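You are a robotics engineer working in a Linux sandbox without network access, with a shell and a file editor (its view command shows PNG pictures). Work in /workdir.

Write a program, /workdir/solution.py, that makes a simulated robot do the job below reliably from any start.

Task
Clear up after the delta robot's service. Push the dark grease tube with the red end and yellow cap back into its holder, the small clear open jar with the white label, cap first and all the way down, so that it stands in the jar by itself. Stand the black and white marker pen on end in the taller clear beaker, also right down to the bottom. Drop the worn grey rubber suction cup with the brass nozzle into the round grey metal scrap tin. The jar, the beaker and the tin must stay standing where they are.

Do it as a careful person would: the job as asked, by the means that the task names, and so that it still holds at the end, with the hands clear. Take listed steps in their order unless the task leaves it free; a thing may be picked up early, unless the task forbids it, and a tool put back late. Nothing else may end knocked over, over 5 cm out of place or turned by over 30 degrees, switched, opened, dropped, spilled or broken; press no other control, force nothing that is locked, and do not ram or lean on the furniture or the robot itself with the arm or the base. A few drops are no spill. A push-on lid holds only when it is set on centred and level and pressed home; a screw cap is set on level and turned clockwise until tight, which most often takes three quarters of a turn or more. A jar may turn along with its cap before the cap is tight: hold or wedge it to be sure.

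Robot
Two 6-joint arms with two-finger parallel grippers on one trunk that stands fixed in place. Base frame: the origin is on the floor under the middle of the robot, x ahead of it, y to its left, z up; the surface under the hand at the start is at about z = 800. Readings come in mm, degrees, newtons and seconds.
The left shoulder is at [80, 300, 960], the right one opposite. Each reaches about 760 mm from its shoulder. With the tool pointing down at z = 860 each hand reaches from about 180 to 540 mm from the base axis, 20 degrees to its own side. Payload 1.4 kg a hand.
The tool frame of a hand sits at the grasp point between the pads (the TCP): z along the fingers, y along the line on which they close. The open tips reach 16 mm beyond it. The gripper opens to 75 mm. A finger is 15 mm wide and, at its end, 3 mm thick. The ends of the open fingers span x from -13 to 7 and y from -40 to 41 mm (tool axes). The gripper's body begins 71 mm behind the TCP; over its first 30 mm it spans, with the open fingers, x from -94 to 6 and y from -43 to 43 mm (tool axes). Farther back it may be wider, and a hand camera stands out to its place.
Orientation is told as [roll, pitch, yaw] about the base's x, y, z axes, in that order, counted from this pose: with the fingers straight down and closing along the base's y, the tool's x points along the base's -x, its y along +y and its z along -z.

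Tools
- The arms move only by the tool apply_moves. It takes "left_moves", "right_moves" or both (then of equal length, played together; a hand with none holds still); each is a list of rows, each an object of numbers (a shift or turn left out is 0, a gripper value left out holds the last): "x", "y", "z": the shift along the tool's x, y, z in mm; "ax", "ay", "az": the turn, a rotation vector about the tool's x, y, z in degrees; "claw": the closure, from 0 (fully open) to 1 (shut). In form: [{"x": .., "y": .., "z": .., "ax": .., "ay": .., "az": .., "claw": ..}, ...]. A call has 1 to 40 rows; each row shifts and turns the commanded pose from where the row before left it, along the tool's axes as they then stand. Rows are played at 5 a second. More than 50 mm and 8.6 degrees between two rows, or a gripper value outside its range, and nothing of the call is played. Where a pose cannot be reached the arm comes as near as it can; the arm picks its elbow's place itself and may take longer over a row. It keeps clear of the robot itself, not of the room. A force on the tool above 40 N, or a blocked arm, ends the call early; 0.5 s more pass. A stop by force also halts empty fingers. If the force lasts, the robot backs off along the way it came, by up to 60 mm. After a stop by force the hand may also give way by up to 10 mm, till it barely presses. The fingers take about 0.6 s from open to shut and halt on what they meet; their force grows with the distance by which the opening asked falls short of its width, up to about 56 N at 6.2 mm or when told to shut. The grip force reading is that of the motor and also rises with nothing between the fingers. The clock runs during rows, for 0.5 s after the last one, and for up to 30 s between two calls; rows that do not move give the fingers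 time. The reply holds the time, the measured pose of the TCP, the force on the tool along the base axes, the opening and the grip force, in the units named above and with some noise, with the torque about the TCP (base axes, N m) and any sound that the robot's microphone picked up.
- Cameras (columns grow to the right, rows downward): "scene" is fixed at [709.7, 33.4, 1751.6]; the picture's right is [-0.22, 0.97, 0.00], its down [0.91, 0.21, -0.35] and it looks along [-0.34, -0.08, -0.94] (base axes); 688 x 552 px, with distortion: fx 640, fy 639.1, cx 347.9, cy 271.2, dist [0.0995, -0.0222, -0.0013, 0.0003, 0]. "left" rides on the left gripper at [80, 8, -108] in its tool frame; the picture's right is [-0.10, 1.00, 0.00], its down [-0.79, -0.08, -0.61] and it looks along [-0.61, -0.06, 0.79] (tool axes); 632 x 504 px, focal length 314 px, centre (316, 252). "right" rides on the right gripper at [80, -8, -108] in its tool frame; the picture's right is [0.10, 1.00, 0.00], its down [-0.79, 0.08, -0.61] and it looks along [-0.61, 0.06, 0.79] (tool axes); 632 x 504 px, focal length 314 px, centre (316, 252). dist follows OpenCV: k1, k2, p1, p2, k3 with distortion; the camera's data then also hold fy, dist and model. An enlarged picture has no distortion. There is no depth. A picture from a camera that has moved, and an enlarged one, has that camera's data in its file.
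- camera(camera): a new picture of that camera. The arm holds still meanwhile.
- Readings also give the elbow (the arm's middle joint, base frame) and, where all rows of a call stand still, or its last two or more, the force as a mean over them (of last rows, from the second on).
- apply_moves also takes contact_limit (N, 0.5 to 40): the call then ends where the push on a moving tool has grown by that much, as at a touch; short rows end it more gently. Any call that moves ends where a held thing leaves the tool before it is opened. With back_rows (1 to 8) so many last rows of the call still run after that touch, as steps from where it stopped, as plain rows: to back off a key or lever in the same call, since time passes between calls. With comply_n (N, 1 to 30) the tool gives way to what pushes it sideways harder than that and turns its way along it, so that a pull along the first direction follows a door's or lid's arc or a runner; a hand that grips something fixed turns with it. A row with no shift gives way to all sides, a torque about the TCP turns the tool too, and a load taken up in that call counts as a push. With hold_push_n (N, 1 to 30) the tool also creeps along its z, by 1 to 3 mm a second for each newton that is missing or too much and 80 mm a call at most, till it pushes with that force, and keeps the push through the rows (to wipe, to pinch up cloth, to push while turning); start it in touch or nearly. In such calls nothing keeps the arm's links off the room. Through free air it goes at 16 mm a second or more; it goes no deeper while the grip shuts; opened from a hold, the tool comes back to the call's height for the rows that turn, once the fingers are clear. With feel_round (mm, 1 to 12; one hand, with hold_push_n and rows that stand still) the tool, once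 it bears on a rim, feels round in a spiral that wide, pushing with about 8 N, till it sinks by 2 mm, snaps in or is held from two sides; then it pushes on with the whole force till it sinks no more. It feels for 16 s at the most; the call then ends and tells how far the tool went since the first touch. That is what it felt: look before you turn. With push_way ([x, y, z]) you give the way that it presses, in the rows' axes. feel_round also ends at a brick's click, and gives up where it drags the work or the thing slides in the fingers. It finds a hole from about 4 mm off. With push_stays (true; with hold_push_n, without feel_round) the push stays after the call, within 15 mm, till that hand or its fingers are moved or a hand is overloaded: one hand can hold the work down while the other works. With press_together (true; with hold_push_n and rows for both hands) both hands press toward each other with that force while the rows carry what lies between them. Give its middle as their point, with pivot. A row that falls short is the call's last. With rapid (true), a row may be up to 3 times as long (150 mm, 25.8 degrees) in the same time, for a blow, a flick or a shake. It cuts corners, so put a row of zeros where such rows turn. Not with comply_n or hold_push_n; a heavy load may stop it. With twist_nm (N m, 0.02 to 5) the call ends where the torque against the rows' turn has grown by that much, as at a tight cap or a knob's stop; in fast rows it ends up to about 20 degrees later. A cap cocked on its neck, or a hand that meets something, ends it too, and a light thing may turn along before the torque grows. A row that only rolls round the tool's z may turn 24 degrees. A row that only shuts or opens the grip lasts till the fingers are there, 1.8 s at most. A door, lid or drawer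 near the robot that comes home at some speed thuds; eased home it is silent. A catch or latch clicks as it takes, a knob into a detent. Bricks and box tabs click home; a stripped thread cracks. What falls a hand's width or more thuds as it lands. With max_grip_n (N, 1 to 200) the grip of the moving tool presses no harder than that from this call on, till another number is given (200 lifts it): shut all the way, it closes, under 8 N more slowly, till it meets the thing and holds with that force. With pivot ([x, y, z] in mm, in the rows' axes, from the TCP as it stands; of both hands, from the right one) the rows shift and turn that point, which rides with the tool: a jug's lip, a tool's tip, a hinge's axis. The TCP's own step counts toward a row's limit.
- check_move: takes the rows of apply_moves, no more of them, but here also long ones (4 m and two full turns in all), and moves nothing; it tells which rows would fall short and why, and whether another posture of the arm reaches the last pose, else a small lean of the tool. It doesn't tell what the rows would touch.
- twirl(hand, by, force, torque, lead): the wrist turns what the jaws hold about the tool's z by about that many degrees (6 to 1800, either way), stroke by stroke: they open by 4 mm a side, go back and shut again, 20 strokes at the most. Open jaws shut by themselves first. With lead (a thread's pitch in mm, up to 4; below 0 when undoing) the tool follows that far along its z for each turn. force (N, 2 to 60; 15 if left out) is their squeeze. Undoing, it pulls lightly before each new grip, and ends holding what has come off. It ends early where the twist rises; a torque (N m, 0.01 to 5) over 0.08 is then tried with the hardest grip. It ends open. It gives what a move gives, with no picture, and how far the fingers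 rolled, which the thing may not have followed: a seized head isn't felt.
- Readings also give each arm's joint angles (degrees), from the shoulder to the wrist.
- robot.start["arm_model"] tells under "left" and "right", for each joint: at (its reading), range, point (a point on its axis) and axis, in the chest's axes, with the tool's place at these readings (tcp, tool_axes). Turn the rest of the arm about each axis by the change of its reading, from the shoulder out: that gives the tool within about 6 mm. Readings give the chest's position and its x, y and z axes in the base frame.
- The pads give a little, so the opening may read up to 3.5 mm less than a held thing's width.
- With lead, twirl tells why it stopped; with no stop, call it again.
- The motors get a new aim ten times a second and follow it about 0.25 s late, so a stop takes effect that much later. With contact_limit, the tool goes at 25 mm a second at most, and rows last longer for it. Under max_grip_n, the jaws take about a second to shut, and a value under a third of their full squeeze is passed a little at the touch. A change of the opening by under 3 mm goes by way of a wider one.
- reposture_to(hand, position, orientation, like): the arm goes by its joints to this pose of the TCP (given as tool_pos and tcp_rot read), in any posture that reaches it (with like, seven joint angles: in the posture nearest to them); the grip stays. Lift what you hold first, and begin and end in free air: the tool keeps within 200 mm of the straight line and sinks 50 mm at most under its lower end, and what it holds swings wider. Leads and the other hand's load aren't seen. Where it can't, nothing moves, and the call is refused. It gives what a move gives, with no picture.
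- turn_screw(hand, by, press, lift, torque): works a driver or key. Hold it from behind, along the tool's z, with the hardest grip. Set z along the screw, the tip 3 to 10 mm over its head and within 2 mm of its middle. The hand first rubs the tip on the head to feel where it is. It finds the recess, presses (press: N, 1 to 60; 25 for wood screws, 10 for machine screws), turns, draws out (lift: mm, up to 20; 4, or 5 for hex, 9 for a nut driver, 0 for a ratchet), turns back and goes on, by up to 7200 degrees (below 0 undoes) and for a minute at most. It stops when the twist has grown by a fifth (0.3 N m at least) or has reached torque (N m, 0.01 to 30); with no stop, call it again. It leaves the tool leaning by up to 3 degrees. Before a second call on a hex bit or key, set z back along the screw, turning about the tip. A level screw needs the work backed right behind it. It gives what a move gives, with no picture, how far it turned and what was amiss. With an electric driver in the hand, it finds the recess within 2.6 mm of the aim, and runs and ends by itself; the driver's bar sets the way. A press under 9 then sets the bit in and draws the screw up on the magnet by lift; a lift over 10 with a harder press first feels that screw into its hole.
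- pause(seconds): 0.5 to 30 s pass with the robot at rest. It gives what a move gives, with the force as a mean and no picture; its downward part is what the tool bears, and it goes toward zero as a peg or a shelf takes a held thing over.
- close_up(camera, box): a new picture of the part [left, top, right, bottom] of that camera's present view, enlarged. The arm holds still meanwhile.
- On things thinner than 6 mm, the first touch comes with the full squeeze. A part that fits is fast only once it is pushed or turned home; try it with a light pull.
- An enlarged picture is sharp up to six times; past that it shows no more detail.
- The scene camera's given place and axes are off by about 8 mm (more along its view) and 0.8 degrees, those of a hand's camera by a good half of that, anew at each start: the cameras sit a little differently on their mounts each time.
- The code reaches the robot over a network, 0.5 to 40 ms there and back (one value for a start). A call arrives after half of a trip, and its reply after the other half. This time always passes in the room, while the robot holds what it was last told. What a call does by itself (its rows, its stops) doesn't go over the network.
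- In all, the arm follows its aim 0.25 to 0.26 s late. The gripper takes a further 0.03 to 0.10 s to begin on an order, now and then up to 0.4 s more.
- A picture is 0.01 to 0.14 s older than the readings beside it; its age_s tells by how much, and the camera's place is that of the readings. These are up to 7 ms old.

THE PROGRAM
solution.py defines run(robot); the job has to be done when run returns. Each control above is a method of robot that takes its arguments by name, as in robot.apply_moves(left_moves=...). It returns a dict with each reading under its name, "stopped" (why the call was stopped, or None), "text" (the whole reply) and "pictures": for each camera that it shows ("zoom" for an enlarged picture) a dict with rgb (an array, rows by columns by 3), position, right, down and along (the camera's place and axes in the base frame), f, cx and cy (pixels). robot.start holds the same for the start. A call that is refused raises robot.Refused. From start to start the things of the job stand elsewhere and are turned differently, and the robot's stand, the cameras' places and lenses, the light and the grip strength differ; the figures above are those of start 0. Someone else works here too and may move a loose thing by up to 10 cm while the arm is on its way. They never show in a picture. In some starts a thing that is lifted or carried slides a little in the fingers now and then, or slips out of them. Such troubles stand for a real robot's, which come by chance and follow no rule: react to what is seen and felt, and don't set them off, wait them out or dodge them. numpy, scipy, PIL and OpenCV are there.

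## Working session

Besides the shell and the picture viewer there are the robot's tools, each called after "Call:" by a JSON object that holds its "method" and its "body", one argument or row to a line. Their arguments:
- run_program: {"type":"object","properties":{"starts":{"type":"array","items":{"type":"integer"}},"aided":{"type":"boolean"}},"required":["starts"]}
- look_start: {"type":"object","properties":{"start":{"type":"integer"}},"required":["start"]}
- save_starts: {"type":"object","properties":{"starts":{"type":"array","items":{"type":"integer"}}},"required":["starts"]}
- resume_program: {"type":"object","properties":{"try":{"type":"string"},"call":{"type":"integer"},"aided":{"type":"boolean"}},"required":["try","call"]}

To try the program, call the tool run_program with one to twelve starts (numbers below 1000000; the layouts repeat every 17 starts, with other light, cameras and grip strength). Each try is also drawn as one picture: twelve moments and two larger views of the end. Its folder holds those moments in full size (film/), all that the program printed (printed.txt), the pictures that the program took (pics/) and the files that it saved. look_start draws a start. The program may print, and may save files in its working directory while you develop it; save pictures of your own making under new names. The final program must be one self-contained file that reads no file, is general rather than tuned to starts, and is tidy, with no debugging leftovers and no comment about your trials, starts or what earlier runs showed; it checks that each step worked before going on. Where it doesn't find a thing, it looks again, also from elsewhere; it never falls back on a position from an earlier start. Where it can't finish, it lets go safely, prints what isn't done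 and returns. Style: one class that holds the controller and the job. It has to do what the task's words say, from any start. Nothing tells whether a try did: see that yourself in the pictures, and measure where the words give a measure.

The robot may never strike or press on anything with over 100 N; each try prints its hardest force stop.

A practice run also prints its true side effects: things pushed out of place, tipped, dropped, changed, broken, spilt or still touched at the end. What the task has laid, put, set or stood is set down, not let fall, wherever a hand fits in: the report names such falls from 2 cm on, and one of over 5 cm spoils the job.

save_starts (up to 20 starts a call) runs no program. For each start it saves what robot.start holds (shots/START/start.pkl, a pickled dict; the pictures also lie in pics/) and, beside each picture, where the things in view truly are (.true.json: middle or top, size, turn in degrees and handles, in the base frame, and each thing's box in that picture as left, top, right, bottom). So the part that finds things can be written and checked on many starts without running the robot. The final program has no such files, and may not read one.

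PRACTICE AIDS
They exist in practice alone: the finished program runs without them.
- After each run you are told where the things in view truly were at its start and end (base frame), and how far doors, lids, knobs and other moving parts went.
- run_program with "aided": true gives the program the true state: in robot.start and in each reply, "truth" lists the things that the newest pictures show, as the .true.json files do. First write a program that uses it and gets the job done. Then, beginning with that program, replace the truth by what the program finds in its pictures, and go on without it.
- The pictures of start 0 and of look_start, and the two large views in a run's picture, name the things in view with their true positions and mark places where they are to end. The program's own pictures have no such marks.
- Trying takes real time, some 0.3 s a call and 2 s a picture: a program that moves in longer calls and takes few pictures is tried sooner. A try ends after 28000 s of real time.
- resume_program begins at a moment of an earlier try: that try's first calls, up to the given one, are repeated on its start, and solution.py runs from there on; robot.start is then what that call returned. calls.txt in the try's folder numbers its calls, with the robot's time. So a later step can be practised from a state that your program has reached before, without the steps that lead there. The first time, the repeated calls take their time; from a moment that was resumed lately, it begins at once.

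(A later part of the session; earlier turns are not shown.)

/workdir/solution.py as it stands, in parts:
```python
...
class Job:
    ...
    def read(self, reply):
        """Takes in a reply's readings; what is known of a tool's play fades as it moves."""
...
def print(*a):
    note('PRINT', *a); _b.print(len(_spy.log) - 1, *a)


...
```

```bash
cd /workdir && rm -rf src_v3 && cp -r src src_v3 && ./build.sh final && python3 - <<'E'
import ast,re,collections
s=open('solution.py').read(); t=ast.parse(s)
used=collections.Counter([n.id for n in ast.walk(t) if isinstance(n,ast.Name) and isinstance(n.ctx,ast.Load)]+[n.attr for n in ast.walk(t) if isinstance(n,ast.Attribute) and isinstance(n.ctx,ast.Load)])
defs=[n.name for n in ast.walk(t) if isinstance(n,(ast.FunctionDef,ast.ClassDef))]
top=[x.id for n in t.body if isinstance(n,ast.Assign) for x in ast.walk(n.targets[0]) if isinstance(x,ast.Name)]
imps=[(a.asname or a.name) for n in t.body if isinstance(n,(ast.Import,ast.ImportFrom)) for a in n.names]
print('unused',[d for d in defs+top+imps if not used[d]])
for f in ast.walk(t):
    if isinstance(f,ast.FunctionDef):
        st={n.id for n in ast.walk(f) if isinstance(n,ast.Name) and isinstance(n.ctx,ast.Store)}|{a.arg for a in f.args.args}
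        ld={n.id for n in ast.walk(f) if isinstance(n,ast.Name) and isinstance(n.ctx,ast.Load)}
        if st-ld-{'_','self'}: print(f.name,st-ld-{'_','self'})
print('lines',s.count('\n'),'long',[i for i,l in enumerate(s.split('\n'),1) if len(l)>120])
print(re.findall(r'.*(?:truth|open\(|pickle|print\(|start \d|trial|debug).*',s))
E
cat src/p2.py src/p3.py
```

```text
unused ['__init__']
lines 1546 long []
['                print(f"Not done: the {name} is not in the {holder}: {trouble}.")']
# Edges

def edge_kind(a, b):
    """How the edge between two paints shows: its kind, and +1 or -1 for the side that has more of it."""
    order = (("yellow", YELLOW), ("red", RED), ("black", DARK), ("grey", DARK), ("glass", DARK), ("print", EITHER))
    for paint, kind in order:
        if a != b and paint in (a, b) and {a, b} != {"red", "print"}:
            return kind, 1 if a == paint else -1
    return (EITHER, 1) if {a, b} == {"white", None} else (-1, 0)


def edges_of(name, points, across, kinds):
    """Edge points with their normals and kinds, weighted so that a rare kind counts for more."""
    weights = np.bincount(kinds)[kinds] ** -0.5 * np.where(kinds == EITHER, 0.7, 1)
    return Record(points=points, across=across, kinds=kinds, weights=weights / weights.sum(),
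                  floor=0.2 if name == "beaker" else 1)


@lru_cache(8192)
def outline(name, eye):
    """The edges of a thing as seen from eye, in its own axes."""
    eye = np.array(eye)
    if name == "fingers":
        lines = [(FINGER + [0, FULL_GAP / 2, 0]) * [1, side, 1] for side in (1, -1)]
        lines = np.stack([lines[0], lines[1][::-1]])
        along = np.repeat(np.diff(lines, axis=1).reshape(-1, 3), 4, 0)
        points = np.repeat(lines[:, :-1].reshape(-1, 3), 4, 0) + along * (np.arange(len(along))[:, None] % 4 + 0.5) / 4
        return edges_of(name, points, unit(np.cross(along, points - eye)), np.full(len(points), DARK))
    if name == "jar":
        points, tangents = circle(JAR_RING[1], JAR_RING[0], JAR_RING[0], 60)
        return edges_of(name, points, unit(np.cross(tangents, points - eye)), np.full(60, LINE))
    z, wide, thick = profile(name)
    parts = [circle(*row, int(12 + row[1] * 1.2)) for row in zip(z, wide, thick)]
    for i in np.flatnonzero(np.diff(z) > 3):
        low, tangents = circle(z[i], wide[i], thick[i], 180)
        along = circle(z[i + 1], wide[i + 1], thick[i + 1], 180)[0] - low
        count = int(np.ceil((z[i + 1] - z[i]) / 6))
        for share in (np.arange(count) + 0.5) / count:
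            points = low + share * along
            facing = (np.cross(tangents, along) * (eye - points)).sum(1) > 0
            limb = facing != np.roll(facing, 1)
            parts.append((points[limb], unit(along[limb])))
    points, tangents = (np.concatenate(part) for part in zip(*parts))
    across = unit(np.cross(tangents, points - eye))
    paints = [row[3] for row in SHAPES[name]] + [None]
    sides = [paint_seen(name, eye, points + way * across) for way in (0.7, -0.7)]
    kinds, signs = np.array([edge_kind(paints[a], paints[b]) for a, b in zip(*sides)]).T
    if name in OPAQUE_WALL:
        rim = (points[:, 2] == z[-1]) & (kinds < 0)
        kinds[rim], signs[rim] = EITHER, 1
    spots = np.round(unit(points - eye) * np.linalg.norm(eye - middle(name)) / 2)
    keep = np.flatnonzero(kinds >= 0)
    keep = keep[np.unique(np.c_[spots, kinds][keep], axis=0, return_index=True)[1]]
    return edges_of(name, points[keep], (across * signs[:, None])[keep], kinds[keep])


def edges_seen(name, pose, rounding, others=()):
    """The outline of a thing at a pose in the camera's axes; what other things (name, pose) hide gets no weight."""
    eye = inv(pose)[:3, 3] - middle(name)
    step = 2 ** np.round(np.log2(np.linalg.norm(eye) * rounding))
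    edges = outline(name, tuple(np.round(eye / step) * step + middle(name)))
    weights = edges.weights.copy()
    for other, place in others:
        weights[hides(other, inv(place)[:3, 3], apply(inv(place) @ pose, edges.points))] = 0
    return Record(**{**vars(edges), "weights": weights})


# Pictures

def make_view(picture):
    """A picture, scaled so that plain light surfaces read 1, with its camera and a mask of what is free to see."""
    rgb = picture["rgb"].astype(np.float32)
    sample = rgb[::4, ::4].reshape(-1, 3)
    tint = np.log(sample[:, ::2] + 8) - np.log(sample[:, 1:2] + 8)
    plain = sample[(np.abs(tint).max(1) < 0.25) & (sample[:, 1] > np.percentile(sample[:, 1], 55))]
    rgb /= np.median(plain, axis=0) if len(plain) > 50 else rgb.mean() + 1
    free = np.zeros(rgb.shape[:2], np.uint8)
    free[3:-3, 3:-3] = 1
    axes = Rotation.from_matrix(np.c_[picture["right"], picture["down"], picture["along"]]).as_matrix()
    return Record(rgb=rgb, free=free, given=frame(axes, picture["position"]), f=picture["f"], cx=picture["cx"],
                  fy=picture.get("fy", picture["f"]), cy=picture["cy"], dist=picture.get("dist", np.zeros(5)))


def pixels(view, points):
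    """Where points, given in the camera's axes, lie in its picture."""
    depth = np.maximum(points[..., 2], 1e-3)
    x, y = points[..., 0] / depth, points[..., 1] / depth
    k1, k2, p1, p2, k3 = view.dist
    r = np.minimum(x * x + y * y, 2.0)
    gain = 1 + r * (k1 + r * (k2 + r * k3))
    x, y = x * gain + 2 * p1 * x * y + p2 * (r + 2 * x * x), y * gain + p1 * (r + 2 * y * y) + 2 * p2 * x * y
    return np.clip(np.stack([view.f * x + view.cx - 0.5, view.fy * y + view.cy - 0.5], -1), -9000, 9000)


def cover(view, balls, margin):
    """Marks what the hull of these balls, given in the camera's axes, hides."""
    ways = unit(np.array(np.meshgrid(*[(-1, 0, 1)] * 3)).reshape(3, -1).T)
    points = (balls[:, None, :3] + (balls[:, None, 3:] + margin) * ways).reshape(-1, 3)
    points = points[points[:, 2] > 10]
    if len(points):
        cv2.fillConvexPoly(view.free, cv2.convexHull(pixels(view, points).astype(np.int32)), 0)


def facing_sheet(centre):
    """A sheet through a point in the camera's axes, square to the line of sight."""
    z = unit(centre)
    x = unit(np.cross([0, 1, 0], z))
    return frame(np.c_[x, np.cross(z, x), z], centre)


def cut_out(view, sheet, half, grain):
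    """The picture laid on a square sheet (a pose in the camera's axes), grain mm to a pixel, with its slopes."""
    size = int(half / grain)
    ticks = np.arange(-size, size + 1) * grain
    x, y = np.meshgrid(ticks, ticks)
    where = pixels(view, apply(sheet, np.stack([x, y, 0 * x], -1))).astype(np.float32)
    dense = np.clip(np.linalg.norm(where[size, size + 1] - where[size, size]), 0.1, 10)
    source = cv2.GaussianBlur(view.rgb, (0, 0), 0.45 * dense) if dense > 1.3 else view.rgb
    blur = max(1.0, 1.0 / dense)
    rgb = cv2.remap(source, where, None, cv2.INTER_CUBIC, borderMode=cv2.BORDER_REPLICATE)
    rgb = cv2.GaussianBlur(rgb, (0, 0), blur * 0.8)
    level = cv2.GaussianBlur(rgb.mean(2), (0, 0), 6 * blur) + 0.15
    mixed = rgb @ MIX.T
    dx, dy = (cv2.Sobel(mixed, cv2.CV_32F, *order) * (blur * 0.4) / level[..., None] for order in ((1, 0), (0, 1)))
    width = max(blur * 0.7, 1.0 / grain)
    red = cv2.GaussianBlur(mixed[..., RED], (0, 0), width)
    bends = [cv2.Sobel(red, cv2.CV_32F, *order) * (width ** 2 * -1.5) / level for order in ((2, 0), (1, 1), (0, 2))]
    return Record(rgb=rgb, free=cv2.remap(view.free, where, None, cv2.INTER_NEAREST), dx=dx, dy=dy, bends=bends,
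                  sheet=sheet, grain=grain, size=size, blur=blur, maps={})


def on_sheet(sheet, points):
    """Where points, given in the camera's axes, appear on a sheet."""
    back = inv(sheet)
    eye = back[:3, 3]
    rays = apply(back, points) - eye
    return eye[:2] - rays[..., :2] * eye[2] / rays[..., 2:]


def drawn(patch, pose, edges):
    """The places and the normals of edges in a patch."""
    points, across = apply(pose, edges.points), edges.across @ pose[:3, :3].T
    along = np.cross(unit(points), across)
    spots, ahead, aside = on_sheet(patch.sheet, np.stack([points, points + along, points + across]))
    normals = unit(ahead - spots)[:, ::-1] * [1, -1]
    return spots / patch.grain + patch.size, normals * np.sign((normals * (aside - spots)).sum(1))[:, None]


def response(patch, kind, nx, ny, floor, pick=lambda image: image):
    """How strong an edge of this kind and normal is, and how well it fits, from 0 to 1."""
    if kind == LINE:
        xx, xy, yy = (pick(image) for image in patch.bends)
        strength = xx * nx * nx + 2 * xy * nx * ny + yy * ny * ny
        total = np.abs(xx + yy) + np.abs(xx + yy - strength)
    else:
        dx, dy = (pick(image[..., kind % EITHER]) for image in (patch.dx, patch.dy))
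        strength, total = dx * nx + dy * ny, np.hypot(dx, dy)
        strength = np.abs(strength) if kind == EITHER else strength
    aligned = np.clip(strength / (total + 1e-6), 0, 1) ** 4
    return strength, aligned * total ** 2 / (total ** 2 + (floor * FAINT[kind]) ** 2)


def slide(patch, pose, edges, reach):
    """Slides edges over a patch by up to reach; gives the best score and its shift along the sheet."""
    spots, normals = drawn(patch, pose, edges)
    ways = np.round(np.arctan2(normals[:, 1], normals[:, 0]) / (np.pi / 8)).astype(int) % 16
    reach = int(reach / patch.grain)
    total = np.zeros((2 * reach + 1, 2 * reach + 1), np.float32)
    inside = (np.abs(spots - patch.size).max(1) < patch.size - reach) & (edges.weights > 0)
    rows = np.c_[np.round(spots), ways, edges.kinds][inside].astype(int).tolist()
    for (x, y, way, kind), weight in zip(rows, edges.weights[inside].tolist()):
        key = kind, way, edges.floor
        if key not in patch.maps:
            fit = response(patch, kind, float(np.cos(way * np.pi / 8)), float(np.sin(way * np.pi / 8)), edges.floor)[1]
            patch.maps[key] = np.where(patch.free > 0, cv2.dilate(fit, np.ones((2, 2))), 0.25).astype(np.float32)
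        total += weight * patch.maps[key][y - reach:y + reach + 1, x - reach:x + reach + 1]
    y, x = np.unravel_index(total.argmax(), total.shape)
    return total[y, x] + 0.25 * edges.weights[~inside].sum(), np.array([x - reach, y - reach, 0]) * patch.grain


def trace(patch, pose, edges, reach):
    """Looks for each edge within reach; gives the planes through the camera that hold it, its fit and its weight."""
    spots, normals = drawn(patch, pose, edges)
    reach = max(reach / patch.grain, 1.5 * patch.blur)
    steps = np.linspace(-reach, reach, 2 * int(reach * 2) + 1)
    where = (spots[:, None] + steps[:, None] * normals[:, None]).astype(np.float32)
    strength, fit = np.zeros((2,) + where.shape[:2])
    for kind in set(edges.kinds):
        own = edges.kinds == kind
        strength[own], fit[own] = response(patch, kind, normals[own, :1], normals[own, 1:], edges.floor,
                                           lambda image: cv2.remap(image, where[own], None, cv2.INTER_LINEAR))
    free = cv2.remap(patch.free, where, None, cv2.INTER_NEAREST)[:, len(steps) // 2]
    left, centre, right = strength[:, :-2], strength[:, 1:-1], strength[:, 2:]
    peaks = ((centre >= left) & (centre > right)) * fit[:, 1:-1]
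    best = (peaks * np.sqrt(np.abs(centre)) / (1 + (steps[1:-1] / reach) ** 2)).argmax(1)
    left, centre, right, peaks = (a[np.arange(len(best)), best] for a in (left, centre, right, peaks))
    fraction = np.clip(0.5 * (right - left) / (2 * centre - left - right + 1e-9), -1, 1)
    found = spots + (steps[best + 1] + (steps[1] - steps[0]) * fraction)[:, None] * normals
    ends = [apply(patch.sheet, np.c_[(p - patch.size) * patch.grain, np.zeros(len(p))])
            for p in (found, found + normals[:, ::-1] * [1, -1])]
    return unit(np.cross(*ends)), peaks, edges.weights * free


def own_axes(name, pose, deviations):
    """The covariance, in a thing's own axes, of deviations along and about the axes that its pose is given in."""
    axes = np.kron(np.eye(2), pose[:3, :3])
    doubt = axes.T * np.square(deviations) @ axes
    if name != "tube":
        doubt[5], doubt[:, 5], doubt[5, 5] = 0, 0, 0.01
    return doubt


def sight_doubt(name, pose):
    """The covariance of a thing's apparent distance from a camera, which its size tells only roughly."""
    sight = np.r_[0.02 * (inv(pose)[:3, 3] - middle(name)), 0, 0, 0]
    return np.outer(sight, sight)


def match(view, name, expected, doubt, others=()):
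    """Fits a thing near its expected pose in the camera's axes, within doubt (a covariance about its middle).

    Gives the pose, how firmly the edges hold it and which way they pull, the share of them in sight and their score.
    """
    centre = middle(name)
    spot = apply(expected, centre)
    if spot[2] < 30 or np.abs(pixels(view, spot) / view.free.shape[::-1] - 0.5).max() > 0.75:
        return Record(seen=0, score=0)
    sheet = facing_sheet(spot)
    aside = sheet[:3, :2].T @ expected[:3, :3]
    edges = edges_seen(name, expected, 0.05, others)
    spots = on_sheet(sheet, apply(expected, edges.points))
    size = min(np.abs(spots).max() * 1.15 + 10, 180)
    reach = min(3 * np.sqrt(np.linalg.eigvalsh(aside @ doubt[:3, :3] @ aside.T).max()) + 3, 110)
    patch = cut_out(view, sheet, size + reach, 1.5)
    firmness = np.linalg.inv(doubt)

    def posed(change):
        return expected @ around(centre, twist(change))

    draws = np.random.default_rng(0).standard_normal((12, 6)) @ np.linalg.cholesky(doubt).T
    draws[:, :3] -= draws[:, :3] @ aside.T @ aside
    smear = np.percentile(np.abs(on_sheet(sheet, apply(posed(draws), edges.points)) - spots), 90)
    change, scale = np.zeros(6), 1.0
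    while True:
        tried = []
        for guess in change + scale * np.r_[np.zeros((1, 6)), draws, -draws][:25 if smear * scale > 1.5 else 1]:
            pose = posed(guess)
            score, shift = slide(patch, pose, edges if smear < 8 else edges_seen(name, pose, 0.15, others), reach)
            guess[:3] += shift[:2] @ aside * np.linalg.norm(apply(pose, centre)) / np.linalg.norm(spot)
            tried.append((score - 0.002 * min(guess @ firmness @ guess, 50), guess))
        change, scale, reach = max(tried, key=lambda entry: entry[0])[1], scale * 0.45, min(reach, 4 + smear * scale)
        if smear * scale < 1.5:
            break

    pose = posed(change)
    noise = max(0.5, 0.6 * np.linalg.norm(spot) / view.f)
    patch = cut_out(view, facing_sheet(apply(pose, centre)), size, 0.6)
    for reach in (3, 2, 1.5, 1.2):
        edges = edges_seen(name, pose, 0.02, others)
        planes, fit, weights = trace(patch, pose, edges, reach)
        for _ in range(3):
            misses, normals = (apply(pose, edges.points) * planes).sum(1), planes @ pose[:3, :3]
            slopes = np.c_[normals, np.radians(np.cross(edges.points - centre, normals))]
            trust = 12 * weights * fit ** 2 / (noise ** 2 + (misses / reach * 1.5) ** 2)
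            held_by, pull = slopes.T * trust @ slopes, -slopes.T @ (trust * misses)
            change = untwist(around(-centre, inv(expected) @ pose))
            step = np.linalg.solve(held_by + firmness, pull - firmness @ change)
            pose = pose @ around(centre, twist(step))
    score = (weights * fit / (1 + (misses / (2 * noise)) ** 4)).sum() / (weights.sum() + 0.03)
    return Record(pose=pose, firmness=held_by, pull=pull - held_by @ step, seen=weights.sum(), score=score)


def tray_coloured(rgb):
    red, green, blue = np.moveaxis(rgb, -1, 0)
    return (red > 1.6 * green + 0.05) | (blue > 1.12 * green + 0.05)


def is_tray(view, name, pose):
    """Whether a match at this pose in the camera's axes shows a tray's colour where the thing has none."""
    z, wide, thick = profile(name)
    heights = np.linspace(2, z[-1] - 2, 24)
    rings = zip(heights, 0.6 * np.interp(heights, z, wide), 0.6 * np.interp(heights, z, thick))
    points = np.concatenate([circle(*ring, 6)[0] for ring in rings])
    plain = np.array([row[3] != "red" for row in SHAPES[name]])[paint_seen(name, inv(pose)[:3, 3], points)]
    where = pixels(view, apply(pose, points)).astype(np.float32)[None]
    return (tray_coloured(cv2.remap(view.rgb, where, None, cv2.INTER_LINEAR)[0]) & plain).mean() > 0.18


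def sweep(view, camera, name, poses):
    """Tries a thing in these resting poses all over the workspace; yields the places, best first."""
    (near, far), (right, left) = WORKSPACE
    height = poses[0, 2, 3] + poses[0, 2, 2] * length(name) / 2
    sheet = inv(camera) @ shifted([(near + far) / 2, (right + left) / 2, height])
    patch = cut_out(view, sheet, (left - right) / 2 + 200, 2.0)
    relief = np.abs(apply(poses[0], outline(name, (300, 300, 900)).points)[:, 2] - height).max()
    reach = np.clip(3 * (camera[2, 3] - height) / (relief + 1), 15, 100)
    found = []
    for x in np.arange(near + reach, far + reach, 2 * reach):
        for y in np.arange(right + reach, left + reach, 2 * reach):
            cell = np.round(on_sheet(sheet, apply(inv(camera), [x, y, height])) / patch.grain).astype(int) + patch.size
            span = int(reach / patch.grain)
            if patch.free[cell[1] - span:cell[1] + span, cell[0] - span:cell[0] + span].any():
                for pose in inv(camera) @ shifted([x, y, 0]) @ poses:
                    score, shift = slide(patch, pose, edges_seen(name, pose, 0.15), reach + 2)
                    found.append((score, shifted(shift) @ camera @ pose))
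    places = []
    for _, pose in sorted(found, key=lambda entry: -entry[0]):
        spot = apply(pose, middle(name))
        if sum(np.linalg.norm(spot - apply(other, middle(name))) < 25 for other in places) < min(len(poses), 2):
            places.append(pose)
            yield pose


# Arms

def motions(arm, angles):
    """How each link has moved from where the arm's model has it, at these joint angles."""
    links = around(arm.points, turned((angles - arm.at)[..., None] * arm.axes))
    for joint in range(1, 6):
        links[..., joint, :, :] = links[..., joint - 1, :, :] @ links[..., joint, :, :]
    return links


def tool_at(arm, angles):
    return motions(arm, angles)[..., 5, :, :] @ arm.tool


def make_arm(model, chest):
    """The six real joints of an arm, restated with the tool straight down so that all axes lie along the base's."""
    at, limits, points, axes = (np.delete(np.array(model[key], float), 2, 0)
                                for key in ("at", "range", "point", "axis"))
    axes_of_tool = Rotation.from_matrix(np.transpose(model["tool_axes"])).as_matrix()
    arm = Record(at=at, points=points + chest, axes=unit(axes), tool=frame(axes_of_tool, np.add(model["tcp"], chest)))
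    square = np.array([0, 30, 90, 60, 90, 0.0])
    links = motions(arm, square)
    points = apply(links, arm.points[:, None])[:, 0]
    points[4:] = points[5, 0], points[0, 1], points[4, 2]
    return Record(at=square, points=points, axes=np.round((links[:, :3, :3] @ arm.axes[..., None])[..., 0]),
                  tool=links[5] @ arm.tool, limits=limits)


def solve(arm, poses):
    """The joint angles, elbow up, that bring the tool to these poses."""
    motion = poses @ inv(arm.tool)
    wrist = apply(motion, arm.points[5]) - arm.points[0]
    swing = np.degrees(np.arctan2(wrist[..., 1], wrist[..., 0]))
    rest = about("z", -swing) @ motion
    tip = np.arctan2(rest[..., 0, 2], rest[..., 2, 2])
    side, roll = -np.arcsin(np.clip(rest[..., 1, 2], -1, 1)), np.arctan2(rest[..., 1, 0], rest[..., 1, 1])
    flat = (arm.points - arm.points[0]) @ [1, 0, 1j]
    upper, fore, last = np.diff(flat[1:5])
    span = np.hypot(wrist[..., 0], wrist[..., 1]) + 1j * wrist[..., 2] - last * np.exp(-1j * tip) - flat[1]
    bend = np.arccos(np.clip((abs(span) ** 2 - abs(upper) ** 2 - abs(fore) ** 2) / (2 * abs(upper * fore)), -1, 1))
    elbow = bend + np.angle(fore / upper)
    shoulder = np.angle((upper + fore * np.exp(-1j * elbow)) / span)
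    turns = np.stack([np.radians(swing), shoulder, elbow, tip - shoulder - elbow, side, roll], -1)
    return arm.at + np.degrees(turns) * arm.axes.sum(1)


def slack(arm, angles):
    """How many degrees are left to the nearest joint limit or to a nearly straight elbow."""
    straight = angles[..., 2] - arm.at[2] - np.degrees(np.angle(np.divide(*np.diff(arm.points[3:0:-1] @ [1, 0, 1j]))))
    return np.minimum(np.minimum(angles - arm.limits[:, 0], arm.limits[:, 1] - angles).min(-1), (straight - 15) / 2)


def torques(arm, angles):
    """The torque of the arm's own weight on each joint, in N m."""
    links = motions(arm, angles)
    hand = apply(arm.tool, [-40, 0, -85])
    centres = np.r_[arm.points[:1], (arm.points[1:3] + arm.points[2:4]) / 2, arm.points[4:], [hand]]
    centres, points = (apply(links, p[:, None])[:, 0] / 1000 for p in (centres, arm.points))
    weights = np.outer(LINK_MASSES, -9.81 * UP)
    return np.array([np.cross(centres[j:] - points[j], weights[j:]).sum(0) @ links[j, :3, :3] @ arm.axes[j]
                     for j in range(6)])


def hand_parts(gap):
    """The convex parts of a hand in its tool frame, each as balls (x, y, z, radius)."""
    parts = []
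    for side in (1, -1):
        rods = [np.linspace((tip, 3, 13, 3), (root, 12, -60, 12), 8)
                for tip, root in ((4, -5), (0, -28), (-2, -50), (-3, -72))]
        parts.append((np.concatenate(rods) + [0, gap / 2, 0, 0]) * [1, side, 1, 1])
    body = [(x, y, -88, 20) for x in (-13, -44, -74) for y in (-32, 0, 32)]
    motor, stalk = [(-44, 0, -125, 35), (-44, 0, -167, 38)], np.linspace((5, 0, -128, 11), (62, 0, -118, 11), 4)
    return parts + [np.array(part, float) for part in (body, motor, stalk, [(*HAND_CAMERA, 20)])]


def placed(pose, balls):
    """Balls (x, y, z, radius) moved by a pose."""
    centres = apply(pose, balls[..., :3])
    return np.concatenate([centres, np.broadcast_to(balls[..., 3:], centres.shape[:-1] + (1,))], -1)


def arm_parts(arm, angles, gap):
    """The convex parts of an arm and its hand in the base frame."""
    links = motions(arm, angles)
    parts = [placed(links[..., 5, :, :] @ arm.tool, part) for part in hand_parts(gap)]
    for joint, count in ((1, 5), (2, 7), (3, 2)):
        rod = np.c_[np.linspace(arm.points[joint], arm.points[joint + 1], count), np.full(count, 40)]
        parts.append(placed(links[..., joint, :, :], rod))
    return parts
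```

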